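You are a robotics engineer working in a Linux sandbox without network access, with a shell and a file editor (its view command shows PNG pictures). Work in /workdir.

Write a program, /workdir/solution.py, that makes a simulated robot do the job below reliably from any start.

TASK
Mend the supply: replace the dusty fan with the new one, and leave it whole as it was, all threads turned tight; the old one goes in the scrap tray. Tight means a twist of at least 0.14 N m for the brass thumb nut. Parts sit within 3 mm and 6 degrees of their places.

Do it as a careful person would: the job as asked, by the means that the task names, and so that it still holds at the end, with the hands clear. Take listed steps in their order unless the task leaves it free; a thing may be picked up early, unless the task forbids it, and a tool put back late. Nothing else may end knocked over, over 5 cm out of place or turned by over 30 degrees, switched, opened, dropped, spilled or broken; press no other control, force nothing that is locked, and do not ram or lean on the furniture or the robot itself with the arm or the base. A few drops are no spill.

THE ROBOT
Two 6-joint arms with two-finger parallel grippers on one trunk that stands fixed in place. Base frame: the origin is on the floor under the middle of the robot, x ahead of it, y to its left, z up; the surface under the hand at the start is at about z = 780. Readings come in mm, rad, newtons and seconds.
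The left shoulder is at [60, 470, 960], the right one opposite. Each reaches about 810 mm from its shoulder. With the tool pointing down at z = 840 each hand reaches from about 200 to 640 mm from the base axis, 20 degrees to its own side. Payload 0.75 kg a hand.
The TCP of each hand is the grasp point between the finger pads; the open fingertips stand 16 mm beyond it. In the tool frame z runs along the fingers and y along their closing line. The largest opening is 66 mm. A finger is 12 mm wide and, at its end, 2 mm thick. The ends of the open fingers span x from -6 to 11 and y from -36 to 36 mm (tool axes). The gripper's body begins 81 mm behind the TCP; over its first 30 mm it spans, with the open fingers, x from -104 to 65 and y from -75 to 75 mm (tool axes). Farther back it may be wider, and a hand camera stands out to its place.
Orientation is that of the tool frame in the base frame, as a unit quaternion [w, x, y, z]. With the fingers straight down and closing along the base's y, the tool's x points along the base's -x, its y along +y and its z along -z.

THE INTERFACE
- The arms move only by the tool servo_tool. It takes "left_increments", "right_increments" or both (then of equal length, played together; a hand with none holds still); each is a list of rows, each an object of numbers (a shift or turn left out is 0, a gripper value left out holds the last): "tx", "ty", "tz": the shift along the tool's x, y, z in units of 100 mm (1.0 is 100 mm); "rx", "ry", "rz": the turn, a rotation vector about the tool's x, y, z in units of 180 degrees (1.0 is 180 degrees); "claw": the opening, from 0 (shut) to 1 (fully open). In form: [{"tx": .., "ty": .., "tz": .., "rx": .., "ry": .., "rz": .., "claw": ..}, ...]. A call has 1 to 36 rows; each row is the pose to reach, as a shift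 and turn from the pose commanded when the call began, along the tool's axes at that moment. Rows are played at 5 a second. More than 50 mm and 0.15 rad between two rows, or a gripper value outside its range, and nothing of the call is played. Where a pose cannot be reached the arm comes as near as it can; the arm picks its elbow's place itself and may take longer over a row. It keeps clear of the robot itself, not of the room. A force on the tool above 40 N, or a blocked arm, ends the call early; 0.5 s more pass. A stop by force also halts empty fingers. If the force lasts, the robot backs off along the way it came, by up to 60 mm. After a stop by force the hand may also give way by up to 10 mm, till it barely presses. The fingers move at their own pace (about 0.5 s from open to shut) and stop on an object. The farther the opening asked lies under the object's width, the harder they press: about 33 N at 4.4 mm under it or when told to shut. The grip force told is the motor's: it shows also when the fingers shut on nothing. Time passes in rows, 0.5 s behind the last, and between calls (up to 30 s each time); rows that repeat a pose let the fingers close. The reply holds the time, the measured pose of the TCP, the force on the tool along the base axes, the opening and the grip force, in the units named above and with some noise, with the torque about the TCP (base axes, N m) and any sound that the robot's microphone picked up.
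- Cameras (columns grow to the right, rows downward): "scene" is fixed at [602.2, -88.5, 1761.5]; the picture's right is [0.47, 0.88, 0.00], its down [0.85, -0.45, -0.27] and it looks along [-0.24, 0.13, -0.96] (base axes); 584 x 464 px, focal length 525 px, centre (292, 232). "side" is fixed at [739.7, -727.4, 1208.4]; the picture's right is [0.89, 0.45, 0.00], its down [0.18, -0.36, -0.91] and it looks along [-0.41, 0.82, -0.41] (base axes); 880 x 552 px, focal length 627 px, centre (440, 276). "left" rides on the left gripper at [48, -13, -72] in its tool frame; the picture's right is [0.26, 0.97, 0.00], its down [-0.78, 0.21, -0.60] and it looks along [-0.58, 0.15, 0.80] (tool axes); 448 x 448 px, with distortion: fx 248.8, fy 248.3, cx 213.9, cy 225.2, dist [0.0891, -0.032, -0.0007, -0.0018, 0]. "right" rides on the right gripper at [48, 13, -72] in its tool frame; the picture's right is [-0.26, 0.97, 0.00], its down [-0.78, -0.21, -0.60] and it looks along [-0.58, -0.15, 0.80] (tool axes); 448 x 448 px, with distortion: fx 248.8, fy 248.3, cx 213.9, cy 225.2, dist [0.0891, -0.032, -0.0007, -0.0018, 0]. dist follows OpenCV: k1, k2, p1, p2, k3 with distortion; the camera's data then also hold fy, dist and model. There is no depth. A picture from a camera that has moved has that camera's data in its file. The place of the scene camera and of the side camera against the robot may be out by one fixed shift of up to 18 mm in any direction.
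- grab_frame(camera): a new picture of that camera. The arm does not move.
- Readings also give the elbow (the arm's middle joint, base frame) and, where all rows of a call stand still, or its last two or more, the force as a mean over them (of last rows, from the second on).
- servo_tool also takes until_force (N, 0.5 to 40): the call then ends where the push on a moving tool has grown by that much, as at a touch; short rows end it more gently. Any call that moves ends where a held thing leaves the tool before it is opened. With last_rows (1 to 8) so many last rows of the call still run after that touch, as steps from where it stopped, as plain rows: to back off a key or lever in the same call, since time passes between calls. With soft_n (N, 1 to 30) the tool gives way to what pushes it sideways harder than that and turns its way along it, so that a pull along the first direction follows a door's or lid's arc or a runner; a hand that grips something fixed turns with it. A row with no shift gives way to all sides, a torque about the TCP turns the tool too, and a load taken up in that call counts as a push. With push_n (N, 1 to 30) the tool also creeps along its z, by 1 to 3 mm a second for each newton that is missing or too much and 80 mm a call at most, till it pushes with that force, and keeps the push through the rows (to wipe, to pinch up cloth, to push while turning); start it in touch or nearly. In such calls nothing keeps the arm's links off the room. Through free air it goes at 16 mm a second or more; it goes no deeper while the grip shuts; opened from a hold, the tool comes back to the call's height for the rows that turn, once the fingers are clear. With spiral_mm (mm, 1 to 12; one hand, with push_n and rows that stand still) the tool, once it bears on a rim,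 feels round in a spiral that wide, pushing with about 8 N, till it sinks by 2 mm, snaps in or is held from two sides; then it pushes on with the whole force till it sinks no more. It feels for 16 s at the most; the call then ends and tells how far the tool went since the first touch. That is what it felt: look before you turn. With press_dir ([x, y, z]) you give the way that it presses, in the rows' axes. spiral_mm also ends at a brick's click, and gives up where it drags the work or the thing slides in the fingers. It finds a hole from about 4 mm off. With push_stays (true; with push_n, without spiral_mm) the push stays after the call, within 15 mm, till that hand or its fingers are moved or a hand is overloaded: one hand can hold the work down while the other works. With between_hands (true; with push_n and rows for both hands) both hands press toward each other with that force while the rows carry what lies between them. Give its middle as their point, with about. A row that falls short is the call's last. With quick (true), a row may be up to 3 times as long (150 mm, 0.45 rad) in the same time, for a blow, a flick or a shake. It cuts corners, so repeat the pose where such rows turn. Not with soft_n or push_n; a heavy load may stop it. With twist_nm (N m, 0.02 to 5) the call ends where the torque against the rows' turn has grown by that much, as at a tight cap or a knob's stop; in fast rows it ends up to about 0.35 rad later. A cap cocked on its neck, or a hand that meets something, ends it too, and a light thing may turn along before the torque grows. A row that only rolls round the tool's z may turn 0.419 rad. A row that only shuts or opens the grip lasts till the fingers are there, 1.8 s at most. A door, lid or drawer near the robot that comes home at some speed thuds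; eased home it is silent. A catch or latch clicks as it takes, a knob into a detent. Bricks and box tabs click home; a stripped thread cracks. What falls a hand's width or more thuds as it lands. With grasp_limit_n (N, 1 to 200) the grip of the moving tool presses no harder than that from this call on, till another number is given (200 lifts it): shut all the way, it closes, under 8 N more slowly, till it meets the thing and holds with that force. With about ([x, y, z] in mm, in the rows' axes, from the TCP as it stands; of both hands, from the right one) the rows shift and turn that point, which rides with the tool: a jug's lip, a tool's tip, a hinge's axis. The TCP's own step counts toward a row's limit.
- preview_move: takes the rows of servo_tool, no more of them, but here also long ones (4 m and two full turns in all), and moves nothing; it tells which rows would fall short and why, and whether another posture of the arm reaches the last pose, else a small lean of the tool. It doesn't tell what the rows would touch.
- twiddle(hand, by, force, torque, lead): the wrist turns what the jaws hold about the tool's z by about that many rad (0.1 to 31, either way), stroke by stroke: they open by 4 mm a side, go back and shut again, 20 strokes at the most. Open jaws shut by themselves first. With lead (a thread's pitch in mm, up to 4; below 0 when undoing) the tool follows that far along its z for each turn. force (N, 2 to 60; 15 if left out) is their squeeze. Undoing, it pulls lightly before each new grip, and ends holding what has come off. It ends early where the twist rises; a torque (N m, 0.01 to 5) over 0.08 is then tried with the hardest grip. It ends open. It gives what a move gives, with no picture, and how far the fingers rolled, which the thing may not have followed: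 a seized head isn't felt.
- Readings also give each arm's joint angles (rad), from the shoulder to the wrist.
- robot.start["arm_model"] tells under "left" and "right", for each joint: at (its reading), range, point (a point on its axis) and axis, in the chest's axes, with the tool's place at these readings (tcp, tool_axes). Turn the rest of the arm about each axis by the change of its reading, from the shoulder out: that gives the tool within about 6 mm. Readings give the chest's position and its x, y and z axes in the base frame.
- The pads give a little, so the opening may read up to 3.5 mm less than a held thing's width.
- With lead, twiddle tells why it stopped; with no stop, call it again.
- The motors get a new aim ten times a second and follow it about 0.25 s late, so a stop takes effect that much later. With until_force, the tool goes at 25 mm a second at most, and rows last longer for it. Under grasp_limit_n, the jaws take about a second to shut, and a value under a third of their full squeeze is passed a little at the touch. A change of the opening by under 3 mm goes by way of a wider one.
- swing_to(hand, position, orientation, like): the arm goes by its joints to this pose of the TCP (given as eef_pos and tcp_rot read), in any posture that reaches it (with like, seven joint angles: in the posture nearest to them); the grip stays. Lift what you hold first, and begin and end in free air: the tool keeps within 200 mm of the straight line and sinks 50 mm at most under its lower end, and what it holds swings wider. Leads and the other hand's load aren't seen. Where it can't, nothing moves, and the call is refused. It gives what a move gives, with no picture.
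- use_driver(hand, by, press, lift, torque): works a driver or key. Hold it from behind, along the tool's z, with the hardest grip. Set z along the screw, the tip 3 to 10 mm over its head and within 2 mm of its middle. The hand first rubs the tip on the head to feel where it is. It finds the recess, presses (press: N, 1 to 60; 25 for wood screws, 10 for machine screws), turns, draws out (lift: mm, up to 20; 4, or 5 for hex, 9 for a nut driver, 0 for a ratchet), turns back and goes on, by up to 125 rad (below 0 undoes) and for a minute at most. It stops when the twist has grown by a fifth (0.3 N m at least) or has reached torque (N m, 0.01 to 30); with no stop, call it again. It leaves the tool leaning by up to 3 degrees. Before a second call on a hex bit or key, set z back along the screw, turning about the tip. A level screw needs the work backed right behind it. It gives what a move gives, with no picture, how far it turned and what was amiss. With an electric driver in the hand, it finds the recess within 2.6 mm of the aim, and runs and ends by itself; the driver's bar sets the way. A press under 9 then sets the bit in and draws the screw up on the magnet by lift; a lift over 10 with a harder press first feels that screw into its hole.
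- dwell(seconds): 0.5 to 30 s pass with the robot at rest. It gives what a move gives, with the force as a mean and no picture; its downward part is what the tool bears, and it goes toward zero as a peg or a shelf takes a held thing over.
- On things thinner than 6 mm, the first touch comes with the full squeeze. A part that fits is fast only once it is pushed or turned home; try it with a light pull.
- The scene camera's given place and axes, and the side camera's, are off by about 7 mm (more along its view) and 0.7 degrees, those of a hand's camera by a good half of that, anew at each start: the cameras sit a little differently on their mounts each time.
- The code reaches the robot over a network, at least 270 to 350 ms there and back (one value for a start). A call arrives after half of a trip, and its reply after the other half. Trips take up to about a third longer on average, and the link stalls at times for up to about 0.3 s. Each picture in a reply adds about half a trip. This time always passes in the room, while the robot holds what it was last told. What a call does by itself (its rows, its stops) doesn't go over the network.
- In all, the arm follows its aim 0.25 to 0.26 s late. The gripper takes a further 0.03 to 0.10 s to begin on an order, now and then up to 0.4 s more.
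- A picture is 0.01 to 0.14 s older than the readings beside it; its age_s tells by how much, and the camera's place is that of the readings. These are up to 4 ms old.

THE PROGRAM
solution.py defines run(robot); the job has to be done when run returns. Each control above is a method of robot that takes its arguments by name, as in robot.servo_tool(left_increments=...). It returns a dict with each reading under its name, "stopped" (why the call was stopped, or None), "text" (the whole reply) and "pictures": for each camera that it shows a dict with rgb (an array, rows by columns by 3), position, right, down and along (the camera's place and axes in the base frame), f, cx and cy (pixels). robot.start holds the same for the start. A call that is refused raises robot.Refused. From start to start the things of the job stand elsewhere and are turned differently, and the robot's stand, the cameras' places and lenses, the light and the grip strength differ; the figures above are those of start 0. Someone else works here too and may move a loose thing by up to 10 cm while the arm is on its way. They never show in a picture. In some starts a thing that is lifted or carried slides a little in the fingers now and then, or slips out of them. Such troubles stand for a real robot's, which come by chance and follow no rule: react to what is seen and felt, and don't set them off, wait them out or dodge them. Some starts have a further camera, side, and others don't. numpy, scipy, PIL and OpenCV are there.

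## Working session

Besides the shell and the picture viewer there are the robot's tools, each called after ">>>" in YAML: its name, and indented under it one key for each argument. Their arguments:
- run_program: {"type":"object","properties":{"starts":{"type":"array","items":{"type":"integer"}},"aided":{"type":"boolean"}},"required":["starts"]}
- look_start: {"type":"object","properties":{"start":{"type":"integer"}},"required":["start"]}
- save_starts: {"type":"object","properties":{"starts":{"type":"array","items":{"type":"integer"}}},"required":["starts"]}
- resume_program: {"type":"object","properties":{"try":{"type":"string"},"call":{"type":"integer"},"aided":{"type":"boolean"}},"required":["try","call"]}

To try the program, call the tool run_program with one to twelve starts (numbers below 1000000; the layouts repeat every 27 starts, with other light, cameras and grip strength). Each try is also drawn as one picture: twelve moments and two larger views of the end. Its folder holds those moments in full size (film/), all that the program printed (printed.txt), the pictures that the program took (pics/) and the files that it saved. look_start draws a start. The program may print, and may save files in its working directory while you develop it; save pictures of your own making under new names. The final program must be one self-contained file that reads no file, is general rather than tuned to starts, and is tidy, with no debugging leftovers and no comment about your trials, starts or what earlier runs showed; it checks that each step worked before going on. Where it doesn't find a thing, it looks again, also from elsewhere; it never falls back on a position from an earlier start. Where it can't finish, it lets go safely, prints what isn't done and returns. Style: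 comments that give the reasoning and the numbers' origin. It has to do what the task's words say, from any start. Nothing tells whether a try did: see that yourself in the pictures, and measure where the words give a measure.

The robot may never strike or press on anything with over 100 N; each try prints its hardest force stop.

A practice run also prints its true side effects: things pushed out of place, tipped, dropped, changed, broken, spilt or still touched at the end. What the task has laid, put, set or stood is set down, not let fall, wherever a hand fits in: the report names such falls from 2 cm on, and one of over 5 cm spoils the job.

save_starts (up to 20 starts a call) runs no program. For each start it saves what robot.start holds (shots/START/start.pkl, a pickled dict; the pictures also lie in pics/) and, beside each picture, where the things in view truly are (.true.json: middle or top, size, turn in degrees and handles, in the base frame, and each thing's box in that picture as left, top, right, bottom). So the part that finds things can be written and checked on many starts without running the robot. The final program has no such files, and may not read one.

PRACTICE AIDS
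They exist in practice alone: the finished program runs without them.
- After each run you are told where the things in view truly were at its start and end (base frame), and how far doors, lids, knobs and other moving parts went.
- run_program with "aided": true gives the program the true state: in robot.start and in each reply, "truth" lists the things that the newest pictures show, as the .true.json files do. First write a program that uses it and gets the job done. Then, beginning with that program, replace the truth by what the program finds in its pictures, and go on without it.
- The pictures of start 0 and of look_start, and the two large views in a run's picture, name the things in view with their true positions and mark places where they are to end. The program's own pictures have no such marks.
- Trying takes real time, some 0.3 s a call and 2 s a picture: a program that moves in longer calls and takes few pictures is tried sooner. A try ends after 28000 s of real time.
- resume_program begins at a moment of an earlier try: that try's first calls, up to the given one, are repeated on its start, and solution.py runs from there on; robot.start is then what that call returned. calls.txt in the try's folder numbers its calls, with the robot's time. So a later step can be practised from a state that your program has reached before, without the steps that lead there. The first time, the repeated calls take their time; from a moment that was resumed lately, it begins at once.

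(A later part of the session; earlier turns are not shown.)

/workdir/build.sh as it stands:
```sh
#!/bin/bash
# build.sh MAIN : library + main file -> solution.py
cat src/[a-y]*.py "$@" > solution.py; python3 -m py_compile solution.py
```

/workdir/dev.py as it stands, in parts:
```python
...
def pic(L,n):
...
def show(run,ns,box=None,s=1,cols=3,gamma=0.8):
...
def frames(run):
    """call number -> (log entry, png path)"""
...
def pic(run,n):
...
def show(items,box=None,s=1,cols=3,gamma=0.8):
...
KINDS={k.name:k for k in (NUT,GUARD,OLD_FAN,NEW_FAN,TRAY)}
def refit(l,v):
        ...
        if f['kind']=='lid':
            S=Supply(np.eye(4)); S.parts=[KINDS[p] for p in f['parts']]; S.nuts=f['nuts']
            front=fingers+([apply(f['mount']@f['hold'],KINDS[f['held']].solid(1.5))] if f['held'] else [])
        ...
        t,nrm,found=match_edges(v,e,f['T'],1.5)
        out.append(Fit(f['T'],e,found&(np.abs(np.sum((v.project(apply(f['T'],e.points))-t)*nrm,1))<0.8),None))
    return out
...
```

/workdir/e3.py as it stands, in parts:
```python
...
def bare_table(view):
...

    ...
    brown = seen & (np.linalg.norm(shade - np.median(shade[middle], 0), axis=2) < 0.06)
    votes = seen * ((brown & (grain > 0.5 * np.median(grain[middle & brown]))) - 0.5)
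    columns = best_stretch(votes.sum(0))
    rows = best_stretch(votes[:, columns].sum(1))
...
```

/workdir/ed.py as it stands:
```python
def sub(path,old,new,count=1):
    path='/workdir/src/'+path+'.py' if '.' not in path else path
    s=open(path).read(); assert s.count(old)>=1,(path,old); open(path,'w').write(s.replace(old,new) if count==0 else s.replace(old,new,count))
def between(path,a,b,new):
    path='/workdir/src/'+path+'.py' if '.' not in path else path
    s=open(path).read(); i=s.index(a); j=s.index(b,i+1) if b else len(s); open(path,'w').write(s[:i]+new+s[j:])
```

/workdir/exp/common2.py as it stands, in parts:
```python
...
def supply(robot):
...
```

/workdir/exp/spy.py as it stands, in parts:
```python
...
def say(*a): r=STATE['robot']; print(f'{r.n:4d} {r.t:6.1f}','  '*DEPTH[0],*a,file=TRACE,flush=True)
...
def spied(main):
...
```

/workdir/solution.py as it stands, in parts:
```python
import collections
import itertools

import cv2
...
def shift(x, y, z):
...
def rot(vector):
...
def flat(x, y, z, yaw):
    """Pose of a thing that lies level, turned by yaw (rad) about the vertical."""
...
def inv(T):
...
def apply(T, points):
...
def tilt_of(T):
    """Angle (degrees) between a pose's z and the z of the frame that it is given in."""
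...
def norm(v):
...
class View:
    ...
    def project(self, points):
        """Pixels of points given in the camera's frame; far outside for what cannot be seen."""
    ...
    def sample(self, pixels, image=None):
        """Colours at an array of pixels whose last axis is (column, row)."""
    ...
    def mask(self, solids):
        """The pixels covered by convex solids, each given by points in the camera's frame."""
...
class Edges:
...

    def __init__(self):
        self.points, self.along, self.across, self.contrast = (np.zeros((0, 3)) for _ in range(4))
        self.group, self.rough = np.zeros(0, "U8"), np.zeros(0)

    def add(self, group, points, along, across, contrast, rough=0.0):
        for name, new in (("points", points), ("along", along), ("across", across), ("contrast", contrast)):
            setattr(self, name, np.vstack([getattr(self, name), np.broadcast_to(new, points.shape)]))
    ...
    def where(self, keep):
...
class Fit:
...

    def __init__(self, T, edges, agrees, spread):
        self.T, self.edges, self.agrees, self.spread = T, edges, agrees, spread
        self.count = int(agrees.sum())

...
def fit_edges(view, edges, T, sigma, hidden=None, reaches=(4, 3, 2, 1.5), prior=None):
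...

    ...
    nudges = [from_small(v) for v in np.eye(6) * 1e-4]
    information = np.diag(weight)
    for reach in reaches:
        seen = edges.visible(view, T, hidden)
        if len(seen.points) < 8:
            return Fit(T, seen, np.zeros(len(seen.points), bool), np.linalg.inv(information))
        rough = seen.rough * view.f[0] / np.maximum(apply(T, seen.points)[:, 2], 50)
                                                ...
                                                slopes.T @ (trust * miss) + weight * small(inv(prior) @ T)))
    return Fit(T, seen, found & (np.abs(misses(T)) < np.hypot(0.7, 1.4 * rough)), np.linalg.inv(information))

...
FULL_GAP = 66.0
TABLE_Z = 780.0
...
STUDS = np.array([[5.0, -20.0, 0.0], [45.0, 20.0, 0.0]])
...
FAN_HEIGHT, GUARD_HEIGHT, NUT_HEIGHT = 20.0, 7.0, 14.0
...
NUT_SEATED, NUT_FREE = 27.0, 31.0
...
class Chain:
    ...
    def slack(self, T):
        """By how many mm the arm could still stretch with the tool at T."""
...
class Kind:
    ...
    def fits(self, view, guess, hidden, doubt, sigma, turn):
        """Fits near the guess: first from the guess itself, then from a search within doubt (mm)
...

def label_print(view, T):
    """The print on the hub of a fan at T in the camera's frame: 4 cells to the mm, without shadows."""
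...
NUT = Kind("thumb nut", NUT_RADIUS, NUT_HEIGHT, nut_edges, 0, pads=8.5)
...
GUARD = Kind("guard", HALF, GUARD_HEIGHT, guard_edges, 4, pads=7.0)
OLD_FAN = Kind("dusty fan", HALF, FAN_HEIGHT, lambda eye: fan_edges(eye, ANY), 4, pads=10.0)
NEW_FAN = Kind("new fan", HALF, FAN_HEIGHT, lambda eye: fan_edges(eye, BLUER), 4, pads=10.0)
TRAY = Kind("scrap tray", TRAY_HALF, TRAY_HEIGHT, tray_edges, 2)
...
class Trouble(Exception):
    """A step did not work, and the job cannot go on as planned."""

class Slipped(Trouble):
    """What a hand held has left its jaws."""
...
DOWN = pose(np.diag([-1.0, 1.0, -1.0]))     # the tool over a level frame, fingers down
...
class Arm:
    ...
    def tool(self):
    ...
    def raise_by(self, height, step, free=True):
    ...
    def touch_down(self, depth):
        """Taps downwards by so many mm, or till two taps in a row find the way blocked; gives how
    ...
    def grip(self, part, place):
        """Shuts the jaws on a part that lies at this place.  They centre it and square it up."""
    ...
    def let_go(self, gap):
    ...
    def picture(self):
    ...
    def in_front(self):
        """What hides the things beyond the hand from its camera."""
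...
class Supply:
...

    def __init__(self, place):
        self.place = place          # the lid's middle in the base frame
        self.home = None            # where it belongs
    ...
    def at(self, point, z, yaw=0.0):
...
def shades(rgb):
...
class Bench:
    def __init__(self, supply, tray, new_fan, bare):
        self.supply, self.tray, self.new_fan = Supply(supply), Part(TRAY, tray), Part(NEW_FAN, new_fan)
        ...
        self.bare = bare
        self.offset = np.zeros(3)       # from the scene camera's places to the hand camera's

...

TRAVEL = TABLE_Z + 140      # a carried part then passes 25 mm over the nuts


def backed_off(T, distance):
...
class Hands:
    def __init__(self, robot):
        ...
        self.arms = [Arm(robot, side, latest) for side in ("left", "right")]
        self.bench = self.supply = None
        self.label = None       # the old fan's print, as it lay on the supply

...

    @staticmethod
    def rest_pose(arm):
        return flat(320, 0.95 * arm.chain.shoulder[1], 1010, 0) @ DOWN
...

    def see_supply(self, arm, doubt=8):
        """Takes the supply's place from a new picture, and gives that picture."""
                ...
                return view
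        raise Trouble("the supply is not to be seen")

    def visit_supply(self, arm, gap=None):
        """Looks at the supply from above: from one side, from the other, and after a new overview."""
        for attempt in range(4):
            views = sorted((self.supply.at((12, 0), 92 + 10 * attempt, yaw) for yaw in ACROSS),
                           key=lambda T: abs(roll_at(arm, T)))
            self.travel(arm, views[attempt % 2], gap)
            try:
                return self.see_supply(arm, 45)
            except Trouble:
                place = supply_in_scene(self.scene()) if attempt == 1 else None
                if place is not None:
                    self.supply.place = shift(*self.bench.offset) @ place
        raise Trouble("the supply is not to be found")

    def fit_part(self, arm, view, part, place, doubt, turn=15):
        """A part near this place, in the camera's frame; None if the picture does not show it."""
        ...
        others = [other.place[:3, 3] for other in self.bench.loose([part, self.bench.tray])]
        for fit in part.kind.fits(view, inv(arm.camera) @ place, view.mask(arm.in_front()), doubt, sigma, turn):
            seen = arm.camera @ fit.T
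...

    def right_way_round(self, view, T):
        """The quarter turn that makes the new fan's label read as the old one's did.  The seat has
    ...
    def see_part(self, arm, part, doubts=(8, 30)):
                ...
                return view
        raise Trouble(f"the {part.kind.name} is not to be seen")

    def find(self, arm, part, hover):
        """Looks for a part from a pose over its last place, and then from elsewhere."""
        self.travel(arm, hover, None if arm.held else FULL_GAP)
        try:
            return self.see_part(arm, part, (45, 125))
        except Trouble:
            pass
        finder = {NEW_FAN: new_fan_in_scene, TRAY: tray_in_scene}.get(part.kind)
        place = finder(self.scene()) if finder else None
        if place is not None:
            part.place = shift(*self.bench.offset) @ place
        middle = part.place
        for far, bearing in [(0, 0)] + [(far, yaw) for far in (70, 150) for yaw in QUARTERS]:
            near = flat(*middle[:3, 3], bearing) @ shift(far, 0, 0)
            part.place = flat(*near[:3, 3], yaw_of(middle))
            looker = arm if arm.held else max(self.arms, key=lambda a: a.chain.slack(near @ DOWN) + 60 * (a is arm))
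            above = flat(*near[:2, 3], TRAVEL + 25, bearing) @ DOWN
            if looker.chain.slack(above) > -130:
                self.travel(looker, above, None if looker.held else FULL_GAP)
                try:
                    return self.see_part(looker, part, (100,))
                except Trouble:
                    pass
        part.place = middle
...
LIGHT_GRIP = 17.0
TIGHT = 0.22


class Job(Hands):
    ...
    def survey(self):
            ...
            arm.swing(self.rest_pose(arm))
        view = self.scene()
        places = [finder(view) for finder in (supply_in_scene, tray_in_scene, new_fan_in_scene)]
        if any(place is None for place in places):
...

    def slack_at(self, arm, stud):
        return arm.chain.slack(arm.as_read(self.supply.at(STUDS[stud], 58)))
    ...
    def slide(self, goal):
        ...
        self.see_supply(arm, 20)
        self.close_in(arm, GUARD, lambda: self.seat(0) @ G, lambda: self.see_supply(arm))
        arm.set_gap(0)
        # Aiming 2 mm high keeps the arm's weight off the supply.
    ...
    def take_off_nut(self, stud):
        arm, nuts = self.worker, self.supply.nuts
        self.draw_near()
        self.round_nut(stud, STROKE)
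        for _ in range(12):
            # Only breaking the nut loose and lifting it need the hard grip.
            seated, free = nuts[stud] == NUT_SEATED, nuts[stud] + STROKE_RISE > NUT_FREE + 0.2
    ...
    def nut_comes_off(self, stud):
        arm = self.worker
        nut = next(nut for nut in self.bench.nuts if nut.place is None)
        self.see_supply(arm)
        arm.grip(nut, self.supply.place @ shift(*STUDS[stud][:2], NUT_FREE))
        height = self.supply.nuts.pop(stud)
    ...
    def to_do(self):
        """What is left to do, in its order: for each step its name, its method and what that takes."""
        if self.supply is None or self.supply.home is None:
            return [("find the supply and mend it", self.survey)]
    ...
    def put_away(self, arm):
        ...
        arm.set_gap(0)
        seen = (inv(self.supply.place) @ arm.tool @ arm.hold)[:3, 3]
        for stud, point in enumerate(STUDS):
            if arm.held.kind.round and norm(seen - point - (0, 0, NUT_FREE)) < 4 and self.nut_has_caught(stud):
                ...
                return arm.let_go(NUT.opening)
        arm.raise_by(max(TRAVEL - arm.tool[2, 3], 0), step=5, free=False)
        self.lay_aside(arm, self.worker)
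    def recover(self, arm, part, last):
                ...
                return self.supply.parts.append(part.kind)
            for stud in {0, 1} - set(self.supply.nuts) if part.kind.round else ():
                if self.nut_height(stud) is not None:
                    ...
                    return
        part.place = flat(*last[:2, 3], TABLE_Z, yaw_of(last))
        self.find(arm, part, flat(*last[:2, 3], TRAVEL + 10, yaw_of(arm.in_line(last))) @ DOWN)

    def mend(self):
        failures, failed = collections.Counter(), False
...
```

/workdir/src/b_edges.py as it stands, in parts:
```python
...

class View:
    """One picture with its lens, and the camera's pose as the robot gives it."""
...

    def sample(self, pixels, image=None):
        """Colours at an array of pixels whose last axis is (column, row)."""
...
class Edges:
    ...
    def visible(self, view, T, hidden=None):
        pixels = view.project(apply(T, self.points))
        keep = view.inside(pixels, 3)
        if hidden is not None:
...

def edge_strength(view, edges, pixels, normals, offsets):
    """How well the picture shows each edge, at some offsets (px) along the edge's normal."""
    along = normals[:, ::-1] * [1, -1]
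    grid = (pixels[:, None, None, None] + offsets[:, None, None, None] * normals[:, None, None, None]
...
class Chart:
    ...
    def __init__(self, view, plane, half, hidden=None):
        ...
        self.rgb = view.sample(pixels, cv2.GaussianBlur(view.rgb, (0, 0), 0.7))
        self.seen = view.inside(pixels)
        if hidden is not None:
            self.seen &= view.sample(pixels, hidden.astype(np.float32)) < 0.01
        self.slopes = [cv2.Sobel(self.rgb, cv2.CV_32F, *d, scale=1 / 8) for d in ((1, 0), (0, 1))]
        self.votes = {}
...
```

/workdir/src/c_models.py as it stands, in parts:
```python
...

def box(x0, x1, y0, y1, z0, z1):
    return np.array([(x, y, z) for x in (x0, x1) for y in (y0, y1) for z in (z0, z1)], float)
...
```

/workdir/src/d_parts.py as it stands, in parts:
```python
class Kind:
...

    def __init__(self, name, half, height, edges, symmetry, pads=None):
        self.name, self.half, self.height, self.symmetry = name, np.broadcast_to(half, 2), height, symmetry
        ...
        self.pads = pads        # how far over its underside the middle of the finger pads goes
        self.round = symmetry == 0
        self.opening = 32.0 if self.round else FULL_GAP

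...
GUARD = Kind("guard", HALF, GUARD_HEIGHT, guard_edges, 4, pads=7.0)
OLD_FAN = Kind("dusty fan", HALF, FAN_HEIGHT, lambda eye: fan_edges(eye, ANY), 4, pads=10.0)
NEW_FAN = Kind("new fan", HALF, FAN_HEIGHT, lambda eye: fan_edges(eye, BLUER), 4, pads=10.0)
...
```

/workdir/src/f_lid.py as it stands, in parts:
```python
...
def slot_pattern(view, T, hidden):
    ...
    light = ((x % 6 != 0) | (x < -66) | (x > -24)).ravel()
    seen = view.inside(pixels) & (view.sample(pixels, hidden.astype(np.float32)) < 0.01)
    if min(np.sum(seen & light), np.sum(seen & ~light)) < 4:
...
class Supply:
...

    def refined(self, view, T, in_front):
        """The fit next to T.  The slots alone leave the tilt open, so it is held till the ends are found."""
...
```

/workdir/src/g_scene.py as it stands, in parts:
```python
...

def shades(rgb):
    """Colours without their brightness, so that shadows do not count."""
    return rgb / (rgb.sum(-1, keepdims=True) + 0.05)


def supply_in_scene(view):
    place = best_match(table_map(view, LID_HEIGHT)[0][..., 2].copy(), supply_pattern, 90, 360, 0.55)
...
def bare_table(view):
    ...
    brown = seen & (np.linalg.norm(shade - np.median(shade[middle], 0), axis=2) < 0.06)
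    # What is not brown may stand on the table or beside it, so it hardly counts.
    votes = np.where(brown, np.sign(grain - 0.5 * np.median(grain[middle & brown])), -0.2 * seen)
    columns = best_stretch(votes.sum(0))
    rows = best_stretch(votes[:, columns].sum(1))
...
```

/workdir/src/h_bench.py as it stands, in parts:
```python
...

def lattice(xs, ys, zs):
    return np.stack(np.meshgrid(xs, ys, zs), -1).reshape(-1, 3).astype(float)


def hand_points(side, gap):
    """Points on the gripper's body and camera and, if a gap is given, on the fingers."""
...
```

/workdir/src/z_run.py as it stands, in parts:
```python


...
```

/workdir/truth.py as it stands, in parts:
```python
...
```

```bash
cd /workdir && cat > e4.py <<'E'
from ed import *
sub('g_scene',"""    # What is not brown may stand on the table or beside it, so it hardly counts.
    votes = np.where(brown, np.sign(grain - 0.5 * np.median(grain[middle & brown])), -0.2 * seen)
""","""    votes = seen * ((brown & (grain > 0.5 * np.median(grain[middle & brown]))) - 0.5)
""")
# fans: colour, and the best of the fits
sub('d_parts','''def label_print(view, T):''','''def is_blue(view, T):
    """The fans have one shape.  Blue less red, as a part of all the light, is about 0.2 on the new
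    one's frame and -0.2 on the dust of the old one."""
    corners = [(x * a, y * b, FAN_HEIGHT) for x in (-1, 1) for y in (-1, 1) for a, b in ((22, 16), (16, 22))]
    shade = shades(view.sample(view.project(apply(T, corners))))
    return np.median(shade[:, 2] - shade[:, 0]) > -0.07


def label_print(view, T):''')
between('i_hands','''        for fit in part.kind.fits(''','''    def right_way_round''','''        # The dust has nearly the wood's colour, so half of the old fan's outline may not show.
        best, least = None, 0.6 if part.kind is OLD_FAN else 0.72
        for fit in part.kind.fits(view, inv(arm.camera) @ place, view.mask(arm.in_front()), doubt, sigma, turn):
            seen = arm.camera @ fit.T
            if (fit.score >= least and abs(seen[2, 3] - place[2, 3]) < 16 and tilt_of(seen) < 9
                    and (part.kind is TRAY or all(norm(seen[:3, 3] - other) > 18 for other in others))
                    and (part.kind not in (OLD_FAN, NEW_FAN) or is_blue(view, fit.T) == (part.kind is NEW_FAN))):
                best, least = fit.T, fit.score
                if least >= 0.8:
                    break
        return best @ self.right_way_round(view, best) if best is not None and part.kind is NEW_FAN else best

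''')
# looking again
sub('i_hands','''        self.bench = self.supply = None
''','''        self.bench = Bench()
        self.supply = self.bench.supply
''')
sub('i_hands','''    def see_supply(self, arm, doubt=8):''','''    def sightings(self, finder):
        """Where a finder sees its thing: from the scene camera, and then from the hands held high."""
        place = finder(self.scene())
        if place is not None:
            yield shift(*self.bench.offset) @ place
        for part_way, arm in itertools.product((0.35, 0.05, 0.65), self.arms):
            self.travel(arm, flat(230, part_way * arm.chain.shoulder[1], 1060, 0) @ DOWN)
            place = finder(arm.picture())
            if place is not None:
                yield place

    def see_supply(self, arm, doubt=8):''')
between('i_hands','''    def visit_supply(''','''    def fit_part''','''    def visit_supply(self, arm, gap=None):
        """Looks at the supply from above, from either side; failing that, wherever else it is sighted."""
        last = self.supply.place
        for place in itertools.chain([last], self.sightings(supply_in_scene)):
            self.supply.place = place
            poses = [self.supply.at((12, 0), 92, yaw) for yaw in ACROSS]
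            for T in sorted((T for T in poses if arm.chain.slack(T) > -LEANING), key=lambda T: abs(roll_at(arm, T))):
                self.travel(arm, T, gap)
                with contextlib.suppress(Unseen):
                    return self.see_supply(arm, 45)
            self.supply.place = last
        raise Unseen("supply")

''')
between('i_hands','''    def find(''','''    @staticmethod
    def see_held''','''    def find(self, arm, part, hover):
        """Looks for a part from a pose over its last place; failing that, from elsewhere."""
        self.travel(arm, hover, None if arm.held else FULL_GAP)
        with contextlib.suppress(Unseen):
            return self.see_part(arm, part, (45, 125))
        last, finder = part.place, {NEW_FAN: new_fan_in_scene, TRAY: tray_in_scene}.get(part.kind)
        sighted = self.sightings(finder) if finder else iter(())
        around = [(0, 0)] + [(far, bearing) for far in (70, 150) for bearing in QUARTERS]
        guesses = itertools.chain(((place, 0) for place in itertools.islice(sighted, 1)),
                                  ((shift(*rot((0, 0, b))[:, 0] * far) @ last, b) for far, b in around),
                                  ((place, 0) for place in sighted))
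        for place, bearing in guesses:
            above = flat(*place[:2, 3], TRAVEL + 25, bearing) @ DOWN
            looker = arm if arm.held else max(self.arms, key=lambda a: a.chain.slack(above) + 60 * (a is arm))
            if looker.chain.slack(above) > -LEANING:
                self.travel(looker, above, None if looker.held else FULL_GAP)
                part.place = place
                with contextlib.suppress(Unseen):
                    return self.see_part(looker, part, (100,))
                part.place = last
        raise Unseen(part.kind.name)

''')
sub('i_hands','''        raise Trouble("the supply is not to be seen")''','''        raise Unseen("supply")''')
sub('i_hands','''        raise Trouble(f"the {part.kind.name} is not to be seen")''','''        raise Unseen(part.kind.name)''')
sub('i_hands','''TRAVEL = TABLE_Z + 140      # a carried part then passes 25 mm over the nuts
''','''TRAVEL = TABLE_Z + 140      # a carried part then passes 25 mm over the nuts
LEANING = 130.0             # the reach that a hand of 200 mm gains by leaning 40 degrees
''')
sub('e_arm','''class Slipped(Trouble):''','''class Unseen(Trouble):
    """A thing does not show where it was looked for."""

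    def __init__(self, name):
        super().__init__(f"the {name} is not to be seen")


class Slipped(Trouble):''')
sub('a_head','import collections\n','import collections\nimport contextlib\n')
between('h_bench','''    def __init__(self, supply, tray''','''        self.offset''','''    def __init__(self):
        self.supply, self.tray, self.new_fan = Supply(), Part(TRAY), Part(NEW_FAN)
        self.old_fan, self.guard = Part(OLD_FAN), Part(GUARD)
        self.nuts = [Part(NUT) for _ in STUDS]
        self.bare = None                # as bare_table gives it
''')
sub('f_lid','''    def __init__(self, place):
        self.place = place          # the lid's''','''    def __init__(self):
        self.place = None           # the lid's''')
between('j_job','''        view = self.scene()
        places''','''    def slack_at''','''        bench, supply = self.bench, self.supply
        bench.bare = bare_table(self.scene())
        for thing, name, finder in ((supply, "supply", supply_in_scene), (bench.tray, TRAY.name, tray_in_scene),
                                    (bench.new_fan, NEW_FAN.name, new_fan_in_scene)):
            thing.place = next(self.sightings(finder), None)
            if thing.place is None:
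                raise Unseen(name)
        sighted = supply.place
        self.choose_worker()
        self.visit_supply(self.worker, FULL_GAP)
        self.choose_worker()
        # The scene camera is out by 40 mm at most, and by the same for all things.
        if norm((supply.place - sighted)[:2, 3]) < 45:
            bench.offset[:2] = (supply.place - sighted)[:2, 3]
        for part in bench.loose():
            part.place = shift(*bench.offset) @ part.place
        supply.home = supply.place

    def choose_worker(self):
        self.worker = max(self.arms, key=lambda arm: min(self.slack_at(arm, stud) for stud in (0, 1)))

''')
sub('j_job',"""        nut = next(nut for nut in self.bench.nuts if nut.place is None)
        self.see_supply(arm)
        arm.grip(nut, self""","""        self.see_supply(arm)
        arm.grip(self.bench.nuts[stud], self""")
sub('j_job',"""        arm, nuts = self.worker, self.supply.nuts
        self.draw_near()
        nut = min((nut for nut in self.bench.nuts if nut.place is not None),
                  key=lambda nut: norm(nut.place[:3, 3] - self.supply.place[:3, 3]))
""","""        arm, nut, nuts = self.worker, self.bench.nuts[stud], self.supply.nuts
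        self.draw_near()
""")
sub('j_job',"if self.supply is None or self.supply.home is None:","if self.supply.home is None:")
between('j_job',"""        seen = (inv(self.supply.place) @ arm.tool @ arm.hold)[:3, 3]
        for stud, point""","""        arm.raise_by(max(TRAVEL""","""        if arm.held.kind.round:
            stud = self.bench.nuts.index(arm.held)
            seen = (inv(self.supply.place) @ arm.tool @ arm.hold)[:3, 3]
            if norm(seen - STUDS[stud] - (0, 0, NUT_FREE)) < 4 and self.nut_has_caught(stud):
                self.supply.nuts[stud] = NUT_FREE
                return arm.let_go(NUT.opening)
""")
between('j_job',"""            for stud in {0, 1} - set""","""        part.place = flat(*last""","""            if part.kind.round and self.nut_height(self.bench.nuts.index(part)) is not None:
                self.supply.nuts[self.bench.nuts.index(part)] = NUT_FREE
                return
""")
between('j_job',"""    def mend(self):""",None,'''    def leave(self, arm):
        """Parks an arm.  A part for which no place was found is set down on whatever is under it."""
        if arm.held:
            with contextlib.suppress(Slipped):
                arm.touch_down(arm.tool[2, 3] - TABLE_Z)
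            arm.let_go(arm.held.kind.opening)
        self.park(arm)

    def mend(self):
        failures, failed = collections.Counter(), False
        while self.to_do() and max(failures.values(), default=0) < ATTEMPTS:
            name = "clear the hands"
            try:
                if failed:
                    self.clear_hands()
                    if self.supply.home is not None:
                        self.visit_supply(self.worker, FULL_GAP)
                    failed = False
                if self.to_do():
                    name, step, *arguments = self.to_do()[0]
                    step(*arguments)
            except Trouble as trouble:
                print(f"Trouble at '{name}': {trouble}.")
                failures[name] += 1
                failed = True
        for step, *arguments in [(self.clear_hands,)] + [(self.leave, arm) for arm in self.arms]:
            try:
                step(*arguments)
            except Trouble as trouble:
                print(f"Trouble at the end: {trouble}.")
        left = [step[0] for step in self.to_do()]
        print("Not done: " + ", ".join(left) + "." if left else "The supply is mended.")
''')
sub('j_job','TIGHT = 0.22\n','TIGHT = 0.22\nATTEMPTS = 7\n')
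# the fit's spread is not used
sub('b_edges','''    def __init__(self, T, edges, agrees, spread):
        self.T, self.edges, self.agrees, self.spread = T, edges, agrees, spread
''','''    def __init__(self, T, edges, agrees):
        self.T, self.edges, self.agrees = T, edges, agrees
        self.score = 0.0        # from 0 to 1; set by whoever knows which edges matter
''')
sub('b_edges','    information = np.diag(weight)\n    for reach','    for reach')
sub('b_edges',', bool), np.linalg.inv(information))',', bool))')
sub('b_edges',' 1.4 * rough)), np.linalg.inv(information))',' 1.4 * rough)))')
sub('dev.py',"<0.8),None))","<0.8)))")
sub('dev.py',"S=Supply(np.eye(4));","S=Supply(); S.place=np.eye(4);")
E
python3 e4.py && ./build.sh src/z_run.py && ./lint.sh && grep -n "spread" solution.py; cat exp/e9.py | head -60
```

```text
undefined attrs {'sum'}
undefined names {'np', 'contextlib', 'itertools', 'Rotation', 'cv2', 'trouble', 'refusal', 'collections'}
unused {'run'}
def main(robot):
    j=Job(robot); j.survey(); j.draw_near(); a=j.worker
    def peek(): robot.grab_frame(camera=a.side); return tr('nut','supply')
    def lag(): return round((a.aims[5]-a.joints[5])*a.roll_sign*1000)
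    def line(tag,t=False): say(tag,f'roll {a.roll:.3f} lag {lag()} Mz',a.reading('ft_torque')[2],'Fz',a.reading('contact_force')[2],'gap',a.gap,a.reading('grip_force'),peek() if t else '')
    j.round_nut(0,NUT_SEATED,0.5); line('start',1)
    a.roll_to(-0.5,a.resting,0); line('loose',1)
    A=a.bearing; a.play([A]*2); r0=a.roll
    for k in range(1,35):
        a.play([A@flat(0,0,0,.05*k)]*3); line('step',k%2==0 and k>12)
        if abs(a.gap-19)>4: break
    a.set_gap(32); j.centre_on_nut(0,NUT_SEATED)
    for twist,step in ((.06,.05),(.1,.05),(.14,.05),(.1,.15),(.2,.05)):
        a.roll_to(0.8,a.resting,32); j.centre_on_nut(0,NUT_SEATED); line('before',1)
        a.roll_to(-0.4,a.resting,0); line('loose',1)
        A=a.bearing; a.play([A]*2); n=min(36,int(1.8/step))
        stop=a.play([A@flat(0,0,0,step*k) for k in range(1,n+1)],twist_nm=twist); line(f'TWIST {twist} {step} {stop}',1)
        a.set_gap(32)
    j.round_nut(1,NUT_SEATED,0.5); a.roll_to(-0.3,a.resting,0); line('loose',1); a.set_gap(32); j.centre_on_nut(1,NUT_SEATED)
    r=a.call('twiddle',hand=a.side,by=2.0,force=30,torque=0.2,lead=0.7); a.aim=a.read; line('twiddle',1)
    j.rise(a); j.label=np.zeros((37,37)); fan=j.bench.new_fan
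    r=min(j.bench.takes(fan,fan.place,j.arms,40),key=lambda r:r.cost)
    j.fetch(fan,lambda:min(j.bench.takes(fan,fan.place,[r.arm],40),key=lambda r:r.cost,default=None)); j.lay_aside(r.arm,j.worker,ACROSS)
run=spied(main)
```

```bash
cd /workdir && cat > exp/e11.py <<'E'
def main(robot):
    j=Job(robot); real=Hands.scene; count=[0]
    def blind(self):
        v=real(self); count[0]+=1
        if count[0]>1: v.rgb[:]=0.4
        return v
    Hands.scene=blind
    try:
        j.survey(); say('SURVEY',[p.place[:3,3].round() for p in (j.supply,j.bench.tray,j.bench.new_fan)],j.bench.offset)
        j.label=np.zeros((85,85),np.float32)
        for part in (j.bench.tray,j.bench.new_fan):
            a=max(j.arms,key=lambda a:a.chain.slack(part.place@DOWN))
            j.find(a,part,flat(*part.place[:2,3],TRAVEL+10,0)@DOWN) if a.chain.slack(part.place@DOWN)>-130 else say('far')
            say('FOUND',part.kind.name,part.place[:3,3].round())
    except Trouble as e: say('TROUBLE',e)
    for a in j.arms: j.park(a)
run=spied(main)
E
cat > exp/post.py <<'E'
def main(robot):
    j=Job(robot); j.mend(); a=j.worker
    if j.to_do(): return
    for stud in (0,1):
        if j.slack_at(a,stud)<LEAST_SLACK: continue
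        j.round_nut(stud,-0.3); a.roll_to(0.0,a.resting,NUT.opening); free=a.reading('ft_torque')[2]
        def yaw():
            T=robot.grab_frame(camera=a.side).get('truth',[]); P=apply(j.supply.place,STUDS[stud])
            N=[t for t in T if 'nut' in t['name'] and 'centre' in t]
            return min(N,key=lambda t:norm(np.array(t['centre'][:2])-P[:2]))['yaw'] if N else None
        a.set_gap(0); A=a.bearing(); a.play([A]*2); rows=[]
        for k in range(1,9):
            a.play([A@flat(0,0,0,.025*k)]*4); M=abs(a.reading('ft_torque')[2]-free); rows.append((round(a.roll,3),round(M,2),yaw()))
            if M>0.28: break
        say('POST',stud,'free',free,rows); a.let_go(NUT.opening)
    for arm in j.arms: j.park(arm)
run=spied(main)
E
./build.sh exp/spy.py exp/e11.py
```

```text
(no output)
```

>>> run_program:
  starts: [0,2,9,19,20,24]
  aided: true

```text
start 0: the program ran to its end; ended at 87 s after 34 calls; force stops 0; side effects: none; picture: runs/018_start0/film.png
truly, at the start (base frame, mm): power supply middle [368.0, -54.0, 822.0], turned -134.0 degrees; new fan middle [567.0, 233.0, 790.0], turned -159.0 degrees; fan guard middle [351.0, -72.0, 853.0], turned -134.0 degrees; brass thumb nut middle [350.0, -43.0, 864.0], turned -134.0 degrees; brass thumb nut middle [351.0, -100.0, 864.0], turned -134.0 degrees; dusty fan middle [351.0, -72.0, 840.0], turned -134.0 degrees; scrap top [492.0, -252.0, 784.0], turned -71.0 degrees; scrap tray middle [492.0, -252.0, 794.0], turned -71.0 degrees
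truly, at the end (base frame, mm): power supply middle [368.0, -54.0, 822.0], turned -134.0 degrees; new fan middle [567.0, 233.0, 790.0], turned -159.0 degrees; fan guard middle [351.0, -72.0, 853.0], turned -134.0 degrees; brass thumb nut middle [350.0, -43.0, 864.0], turned -134.0 degrees; brass thumb nut middle [351.0, -100.0, 864.0], turned -134.0 degrees; dusty fan middle [351.0, -72.0, 840.0], turned -134.0 degrees; scrap top [492.0, -252.0, 784.0], turned -71.0 degrees; scrap tray middle [492.0, -252.0, 794.0], turned -71.0 degrees
truly, parts that move: test key slides from 0 (shut) to 2 (open) mm: -0 at the start, -0 to -0 on the way, -0 at the end

start 2: the program ran to its end; ended at 67 s after 26 calls; force stops 0; side effects: none; picture: runs/018_start2/film.png
truly, at the start (base frame, mm): power supply middle [441.0, 145.0, 822.0], turned -108.0 degrees; new fan middle [601.0, 99.0, 790.0], turned 79.0 degrees; fan guard middle [433.0, 121.0, 853.0], turned -108.0 degrees; brass thumb nut middle [420.0, 146.0, 864.0], turned -108.0 degrees; brass thumb nut middle [446.0, 96.0, 864.0], turned -108.0 degrees; dusty fan middle [433.0, 121.0, 840.0], turned -108.0 degrees; scrap top [513.0, -25.0, 784.0], turned -89.0 degrees; scrap tray middle [513.0, -25.0, 794.0], turned -89.0 degrees
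truly, at the end (base frame, mm): power supply middle [441.0, 145.0, 822.0], turned -108.0 degrees; new fan middle [601.0, 99.0, 790.0], turned 79.0 degrees; fan guard middle [433.0, 121.0, 853.0], turned -108.0 degrees; brass thumb nut middle [420.0, 146.0, 864.0], turned -108.0 degrees; brass thumb nut middle [446.0, 96.0, 864.0], turned -108.0 degrees; dusty fan middle [433.0, 121.0, 840.0], turned -108.0 degrees; scrap top [513.0, -25.0, 784.0], turned -89.0 degrees
truly, parts that move: test key slides from 0 (shut) to 2 (open) mm: -0 at the start, -0 to -0 on the way, -0 at the end

start 9: the program ran to its end; ended at 73 s after 29 calls; force stops 0; side effects: none; picture: runs/018_start9/film.png
truly, at the start (base frame, mm): power supply middle [422.0, 132.0, 822.0], turned -102.0 degrees; new fan middle [536.0, -27.0, 790.0], turned -114.0 degrees; fan guard middle [416.0, 107.0, 853.0], turned -102.0 degrees; brass thumb nut middle [401.0, 131.0, 864.0], turned -102.0 degrees; brass thumb nut middle [432.0, 83.0, 864.0], turned -102.0 degrees; dusty fan middle [416.0, 107.0, 840.0], turned -102.0 degrees; scrap top [405.0, -165.0, 784.0], turned -57.0 degrees; scrap tray middle [405.0, -165.0, 794.0], turned -57.0 degrees
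truly, at the end (base frame, mm): power supply middle [422.0, 132.0, 822.0], turned -102.0 degrees; new fan middle [536.0, -27.0, 790.0], turned -114.0 degrees; fan guard middle [416.0, 107.0, 853.0], turned -102.0 degrees; brass thumb nut middle [401.0, 131.0, 864.0], turned -102.0 degrees; brass thumb nut middle [432.0, 83.0, 864.0], turned -102.0 degrees; dusty fan middle [416.0, 107.0, 840.0], turned -102.0 degrees; scrap top [405.0, -165.0, 784.0], turned -57.0 degrees; scrap tray middle [405.0, -165.0, 794.0], turned -57.0 degrees
truly, parts that move: test key slides from 0 (shut) to 2 (open) mm: -0 at the start, -0 to -0 on the way, -0 at the end

start 19: the program ran to its end; ended at 82 s after 32 calls; force stops 0; side effects: none; picture: runs/018_start19/film.png
truly, at the start (base frame, mm): power supply middle [440.0, -107.0, 822.0], turned -56.0 degrees; new fan middle [477.0, 167.0, 790.0], turned -139.0 degrees; fan guard middle [454.0, -128.0, 853.0], turned -56.0 degrees; brass thumb nut middle [426.0, -122.0, 864.0], turned -56.0 degrees; brass thumb nut middle [481.0, -133.0, 864.0], turned -56.0 degrees; dusty fan middle [454.0, -128.0, 840.0], turned -56.0 degrees; scrap top [646.0, -79.0, 784.0], turned 49.0 degrees
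truly, at the end (base frame, mm): power supply middle [440.0, -107.0, 822.0], turned -56.0 degrees; new fan middle [477.0, 167.0, 790.0], turned -139.0 degrees; fan guard middle [454.0, -128.0, 853.0], turned -56.0 degrees; brass thumb nut middle [426.0, -122.0, 864.0], turned -56.0 degrees; brass thumb nut middle [481.0, -133.0, 864.0], turned -56.0 degrees; dusty fan middle [454.0, -128.0, 840.0], turned -56.0 degrees; scrap top [646.0, -79.0, 784.0], turned 49.0 degrees
truly, parts that move: test key slides from 0 (shut) to 2 (open) mm: -0 at the start, -0 to -0 on the way, -0 at the end

start 20: the program ran to its end; ended at 76 s after 29 calls; force stops 0; side effects: none; picture: runs/018_start20/film.png
truly, at the start (base frame, mm): power supply middle [335.0, -3.0, 822.0], turned -122.0 degrees; new fan middle [505.0, -61.0, 790.0], turned -72.0 degrees; fan guard middle [322.0, -24.0, 853.0], turned -122.0 degrees; brass thumb nut middle [316.0, 4.0, 864.0], turned -122.0 degrees; brass thumb nut middle [328.0, -51.0, 864.0], turned -122.0 degrees; dusty fan middle [322.0, -24.0, 840.0], turned -122.0 degrees; scrap top [511.0, 58.0, 784.0], turned 177.0 degrees; scrap tray middle [511.0, 58.0, 794.0], turned 177.0 degrees
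truly, at the end (base frame, mm): power supply middle [335.0, -3.0, 822.0], turned -122.0 degrees; new fan middle [505.0, -61.0, 790.0], turned -72.0 degrees; fan guard middle [322.0, -24.0, 853.0], turned -122.0 degrees; brass thumb nut middle [316.0, 4.0, 864.0], turned -122.0 degrees; brass thumb nut middle [328.0, -51.0, 864.0], turned -122.0 degrees; dusty fan middle [322.0, -24.0, 840.0], turned -122.0 degrees; scrap top [511.0, 58.0, 784.0], turned 177.0 degrees

start 24: the program ran to its end; ended at 89 s after 37 calls; force stops 0; side effects: none; picture: runs/018_start24/film.png
truly, at the start (base frame, mm): power supply middle [459.0, -188.0, 822.0], turned -110.0 degrees; new fan middle [563.0, 1.0, 790.0], turned -47.0 degrees; fan guard middle [451.0, -211.0, 853.0], turned -110.0 degrees; brass thumb nut middle [439.0, -186.0, 864.0], turned -110.0 degrees; brass thumb nut middle [463.0, -237.0, 864.0], turned -110.0 degrees; dusty fan middle [451.0, -211.0, 840.0], turned -110.0 degrees; scrap top [616.0, -222.0, 784.0], turned 77.0 degrees
truly, at the end (base frame, mm): power supply middle [459.0, -188.0, 822.0], turned -110.0 degrees; new fan middle [563.0, 1.0, 790.0], turned -47.0 degrees; fan guard middle [451.0, -211.0, 853.0], turned -110.0 degrees; brass thumb nut middle [439.0, -186.0, 864.0], turned -110.0 degrees; brass thumb nut middle [463.0, -237.0, 864.0], turned -110.0 degrees; dusty fan middle [451.0, -211.0, 840.0], turned -110.0 degrees; scrap top [616.0, -222.0, 784.0], turned 77.0 degrees; scrap tray middle [616.0, -222.0, 794.0], turned 77.0 degrees
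```

```bash
cd /workdir && for s in 0 2 9 19 20 24; do echo == $s; grep -E "SURVEY|FOUND|TROUBLE|xx|Trace|far" runs/018_start$s/trace.txt | cut -c1-200; done
```

```text
== 0
  27   66.7  SURVEY [array([369., -56., 830.]), array([ 496., -263.,  780.]), array([549., 219., 780.])] [ 8.73 -8.43  0.  ]
  30   73.8  FOUND scrap tray [ 496. -253.  780.]
  33   81.8  FOUND new fan [566. 237. 780.]
== 2
  19   40.7  SURVEY [array([438., 145., 830.]), array([538., -35., 780.]), array([573.,  93., 780.])] [25.6  12.63  0.  ]
  22   51.2  FOUND scrap tray [499. -29. 780.]
  25   61.6  FOUND new fan [601.  99. 780.]
== 9
  23   54.1  SURVEY [array([421., 129., 830.]), array([ 414., -161.,  780.]), array([539., -26., 780.])] [-11.42   1.82   0.  ]
  26   63.5  FOUND scrap tray [ 407. -160.  780.]
  28   67.2  FOUND new fan [534. -25. 780.]
== 19
  26   63.2  SURVEY [array([ 438., -107.,  830.]), array([648., -52., 780.]), array([476., 175., 780.])] [10.87  0.06  0.  ]
  28   68.0  FOUND scrap tray [655. -67. 780.]
  31   77.8  FOUND new fan [467. 163. 780.]
== 20
  24   58.3  SURVEY [array([336.,  -4., 830.]), array([504.,  54., 780.]), array([766., 234., 780.])] [ 3.95 -1.42  0.  ]
  28   71.0  FOUND scrap tray [514.  62. 780.]
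  28   71.0  far
  28   71.0  FOUND new fan [766. 234. 780.]
== 24
  20   45.1  SURVEY [array([ 456., -185.,  830.]), array([253., 155., 780.]), array([566., -18., 780.])] [ 10.94 -15.33   0.  ]
  23   54.1    xx see_part the scrap tray is not to be seen
  29   67.2    xx see_part the scrap tray is not to be seen
  31   69.8    xx see_part the scrap tray is not to be seen
  33   72.9  FOUND scrap tray [233. 120. 780.]
  36   83.0  FOUND new fan [562.   0. 780.]
```

```bash
cd /workdir && cat > t70.py <<'E'
# colour of the tray's floor, and of the wood beside it, in logged views
from dev import *
P=lattice(np.linspace(-50,50,6),np.linspace(-40,40,5),[4]); R=[];W=[];N=[]
for d in sorted(glob.glob('runs/01[348]_start*')):
    run=d.split('/')[1]; F=frames(run)
    for n,(l,_) in F.items():
        for f in l.get('fits',[]):
            if f['kind']=='scrap tray':
                v=pic(run,n)[1]; hid=v.mask([apply(f['mount'],s) for s in finger_solids(f['gap'])])
                px=v.project(apply(f['T'],P)); ok=v.inside(px)&(v.sample(px,hid.astype('f4'))<.01)
                c=shades(v.sample(px))[ok]; R.append((np.percentile(c[:,0]-c[:,1],75),np.median(c[:,0]-c[:,1]),ok.sum(),run,n))
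                c=shades(v.rgb); W.append(np.median(c[...,0]-c[...,1]))
R.sort(); print(len(R),R[:5],R[-1]); print(np.percentile(W,[0,10,50,90,100]))
E
python3 t70.py
```

```text
54 [(np.float32(0.14298287), np.float32(0.13587262), np.int64(28), '018_start24', 33), (np.float32(0.31249878), np.float32(0.29999477), np.int64(19), '014_start73', 253), (np.float32(0.34676433), np.float32(0.32918498), np.int64(18), '014_start73', 257), (np.float32(0.3491765), np.float32(0.33630025), np.int64(10), '018_start19', 28), (np.float32(0.3559882), np.float32(0.33425468), np.int64(29), '013_start67', 172)] (np.float32(0.4530263), np.float32(0.4232092), np.int64(30), '013_start71', 170)
[0.1  0.12 0.13 0.15 0.16]
```

```bash
cd /workdir && cat > e5.py <<'E'
from ed import *
between('d_parts','def is_blue','def label_print','')
sub('d_parts','''    def __init__(self, name, half, height, edges, symmetry, pads=None):''','''    def __init__(self, name, half, height, edges, symmetry, pads=None, colour=None):''')
sub('d_parts','''        self.round = symmetry == 0
''','''        self.colour = colour    # some spots, weights for the shades there, and the least that they come to
        self.round = symmetry == 0
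''')
sub('d_parts','''    def refined(self''','''    def has_its_colour(self, view, T):
        if self.colour is None:
            return True
        spots, weights, least = self.colour
        return np.median(shades(view.sample(view.project(apply(T, spots)))) @ weights) > least

    def refined(self''')
between('d_parts','OLD_FAN = Kind',None,'''# The fans have one shape.  Blue less red is about 0.2 on the new one's frame and -0.2 on the dust.
FRAME = np.array([(x * a, y * b, FAN_HEIGHT) for x in (-1, 1) for y in (-1, 1) for a, b in ((22, 16), (16, 22))])
OLD_FAN = Kind("dusty fan", HALF, FAN_HEIGHT, lambda eye: fan_edges(eye, ANY), 4, 10.0, (FRAME, (1, 0, -1), 0.07))
NEW_FAN = Kind("new fan", HALF, FAN_HEIGHT, lambda eye: fan_edges(eye, BLUER), 4, 10.0, (FRAME, (-1, 0, 1), -0.07))
# Red less green is 0.3 or more in the tray, and 0.16 at most on the wood.
FLOOR = lattice(np.linspace(-50, 50, 6), np.linspace(-40, 40, 5), [TRAY_FLOOR])
TRAY = Kind("scrap tray", TRAY_HALF, TRAY_HEIGHT, tray_edges, 2, colour=(FLOOR, (1, -1, 0), 0.23))
''')
sub('d_parts','''    def has_its_colour(self, view, T):
        if self.colour is None:
            return True
        spots, weights, least = self.colour
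        return np.median(shades(view.sample(view.project(apply(T, spots)))) @ weights) > least
''','''    def has_its_colour(self, view, T, hidden):
        if self.colour is None:
            return True
        spots, weights, least = self.colour
        pixels = view.project(apply(T, spots))
        values = (shades(view.sample(pixels)) @ weights)[view.shows(pixels, hidden)]
        return len(values) > 0 and np.median(values) > least
''')
sub('a_head','''    def sample(self, pixels''','''    def shows(self, pixels, hidden, margin=1.0):
        """Which pixels lie in the picture and not under the mask hidden, if there is one."""
        free = True if hidden is None else self.sample(pixels, hidden.astype(np.float32)) < 0.01
        return self.inside(pixels, margin) & free

    def sample(self, pixels''')
between('b_edges','''        pixels = view.project(apply(T, self.points))
        keep''','''

def edge_strength''','''        return self.where(view.shows(view.project(apply(T, self.points)), hidden, 3))
''')
between('b_edges','''        self.seen = view.inside(pixels)''','''        self.slopes''','''        self.seen = view.shows(pixels, hidden)
''')
sub('f_lid','view.inside(pixels) & (view.sample(pixels, hidden.astype(np.float32)) < 0.01)','view.shows(pixels, hidden)')
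between('h_bench','def lattice','def hand_points','')
sub('c_models','def box(x0','''def lattice(xs, ys, zs):
    return np.stack(np.meshgrid(xs, ys, zs), -1).reshape(-1, 3).astype(float)


def box(x0''')
between('g_scene','def shades','def supply_in_scene','')
sub('a_head','class View:','''def shades(rgb):
    """Colours without their brightness, so that shadows do not count."""
    return rgb / (rgb.sum(-1, keepdims=True) + 0.05)


class View:''')
sub('i_hands','''        for fit in part.kind.fits(view, inv(arm.camera) @ place, view.mask(arm.in_front()), doubt, sigma, turn):''','''        hidden = view.mask(arm.in_front())
        for fit in part.kind.fits(view, inv(arm.camera) @ place, hidden, doubt, sigma, turn):''')
sub('i_hands','''(part.kind not in (OLD_FAN, NEW_FAN) or is_blue(view, fit.T) == (part.kind is NEW_FAN))):''','''part.kind.has_its_colour(view, fit.T, hidden)):''')
sub('i_hands','''        self.travel(arm, hover, None if arm.held else FULL_GAP)
        with contextlib.suppress(Unseen):
            return self.see_part(arm, part, (45, 125))
''','''        if arm.chain.slack(hover) > -LEANING:
            self.travel(arm, hover, None if arm.held else FULL_GAP)
            with contextlib.suppress(Unseen):
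                return self.see_part(arm, part, (45, 125))
''')
E
python3 e5.py && ./build.sh src/z_run.py && ./lint.sh && python3 - <<'E'
from dev import *
# colour test on logged fits
import collections
C=collections.Counter()
for d in sorted(glob.glob('runs/014_start7*')):
    run=d.split('/')[1]; F=frames(run)
    for n,(l,_) in F.items():
        for f in l.get('fits',[]):
            if f['kind'] in('dusty fan','new fan','scrap tray'):
                v=pic(run,n)[1]; hid=v.mask([apply(f['mount'],s) for s in finger_solids(f['gap'])])
                C[f['kind'],bool(KINDS[f['kind']].has_its_colour(v,f['T'],hid))]+=1
print(C)
E
./build.sh exp/spy.py exp/post.py
```

```text
Traceback (most recent call last):
  File "/workdir/e5.py", line 36, in <module>
    sub('a_head','''    def sample(self, pixels''','''    def shows(self, pixels, hidden, margin=1.0):
    ~~~^^^^^^^^^^^^^^^^^^^^^^^^^^^^^^^^^^^^^^^^^^^^^^^^^^^^^^^^^^^^^^^^^^^^^^^^^^^^^^^^^^^^^^^^^^^^^^^
            """Which pixels lie in the picture and not under the mask hidden, if there is one."""
            ^^^^^^^^^^^^^^^^^^^^^^^^^^^^^^^^^^^^^^^^^^^^^^^^^^^^^^^^^^^^^^^^^^^^^^^^^^^^^^^^^^^^^
    ...<2 lines>...
    
    
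        def sample(self, pixels''')
        ^^^^^^^^^^^^^^^^^^^^^^^^^^^
  File "/workdir/ed.py", line 3, in sub
    s=open(path).read(); assert s.count(old)>=1,(path,old); open(path,'w').write(s.replace(old,new) if count==0 else s.replace(old,new,count))
                                ^^^^^^^^^^^^^^^
AssertionError: ('/workdir/src/a_head.py', '    def sample(self, pixels')
```

```bash
cd /workdir && python3 - <<'E'
s=open('e5.py').read(); i=s.index("sub('a_head','''    def sample")
open('e5b.py','w').write('from ed import *\n'+s[i:].replace("'a_head'","'b_edges'"))
E
python3 e5b.py && ./build.sh src/z_run.py && ./lint.sh && python3 - <<'E'
from dev import *
# colour test on logged fits
import collections
C=collections.Counter()
for d in sorted(glob.glob('runs/014_start7*')):
    run=d.split('/')[1]; F=frames(run)
    for n,(l,_) in F.items():
        for f in l.get('fits',[]):
            if f['kind'] in('dusty fan','new fan','scrap tray'):
                v=pic(run,n)[1]; hid=v.mask([apply(f['mount'],s) for s in finger_solids(f['gap'])])
                C[f['kind'],bool(KINDS[f['kind']].has_its_colour(v,f['T'],hid))]+=1
print(C)
E
./build.sh exp/spy.py exp/post.py
```

```text
undefined attrs {'sum'}
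undefined names {'collections', 'Rotation', 'itertools', 'refusal', 'np', 'contextlib', 'trouble', 'cv2'}
unused {'run'}
Counter({('new fan', True): 88, ('dusty fan', True): 67, ('scrap tray', True): 15, ('scrap tray', False): 1})
```

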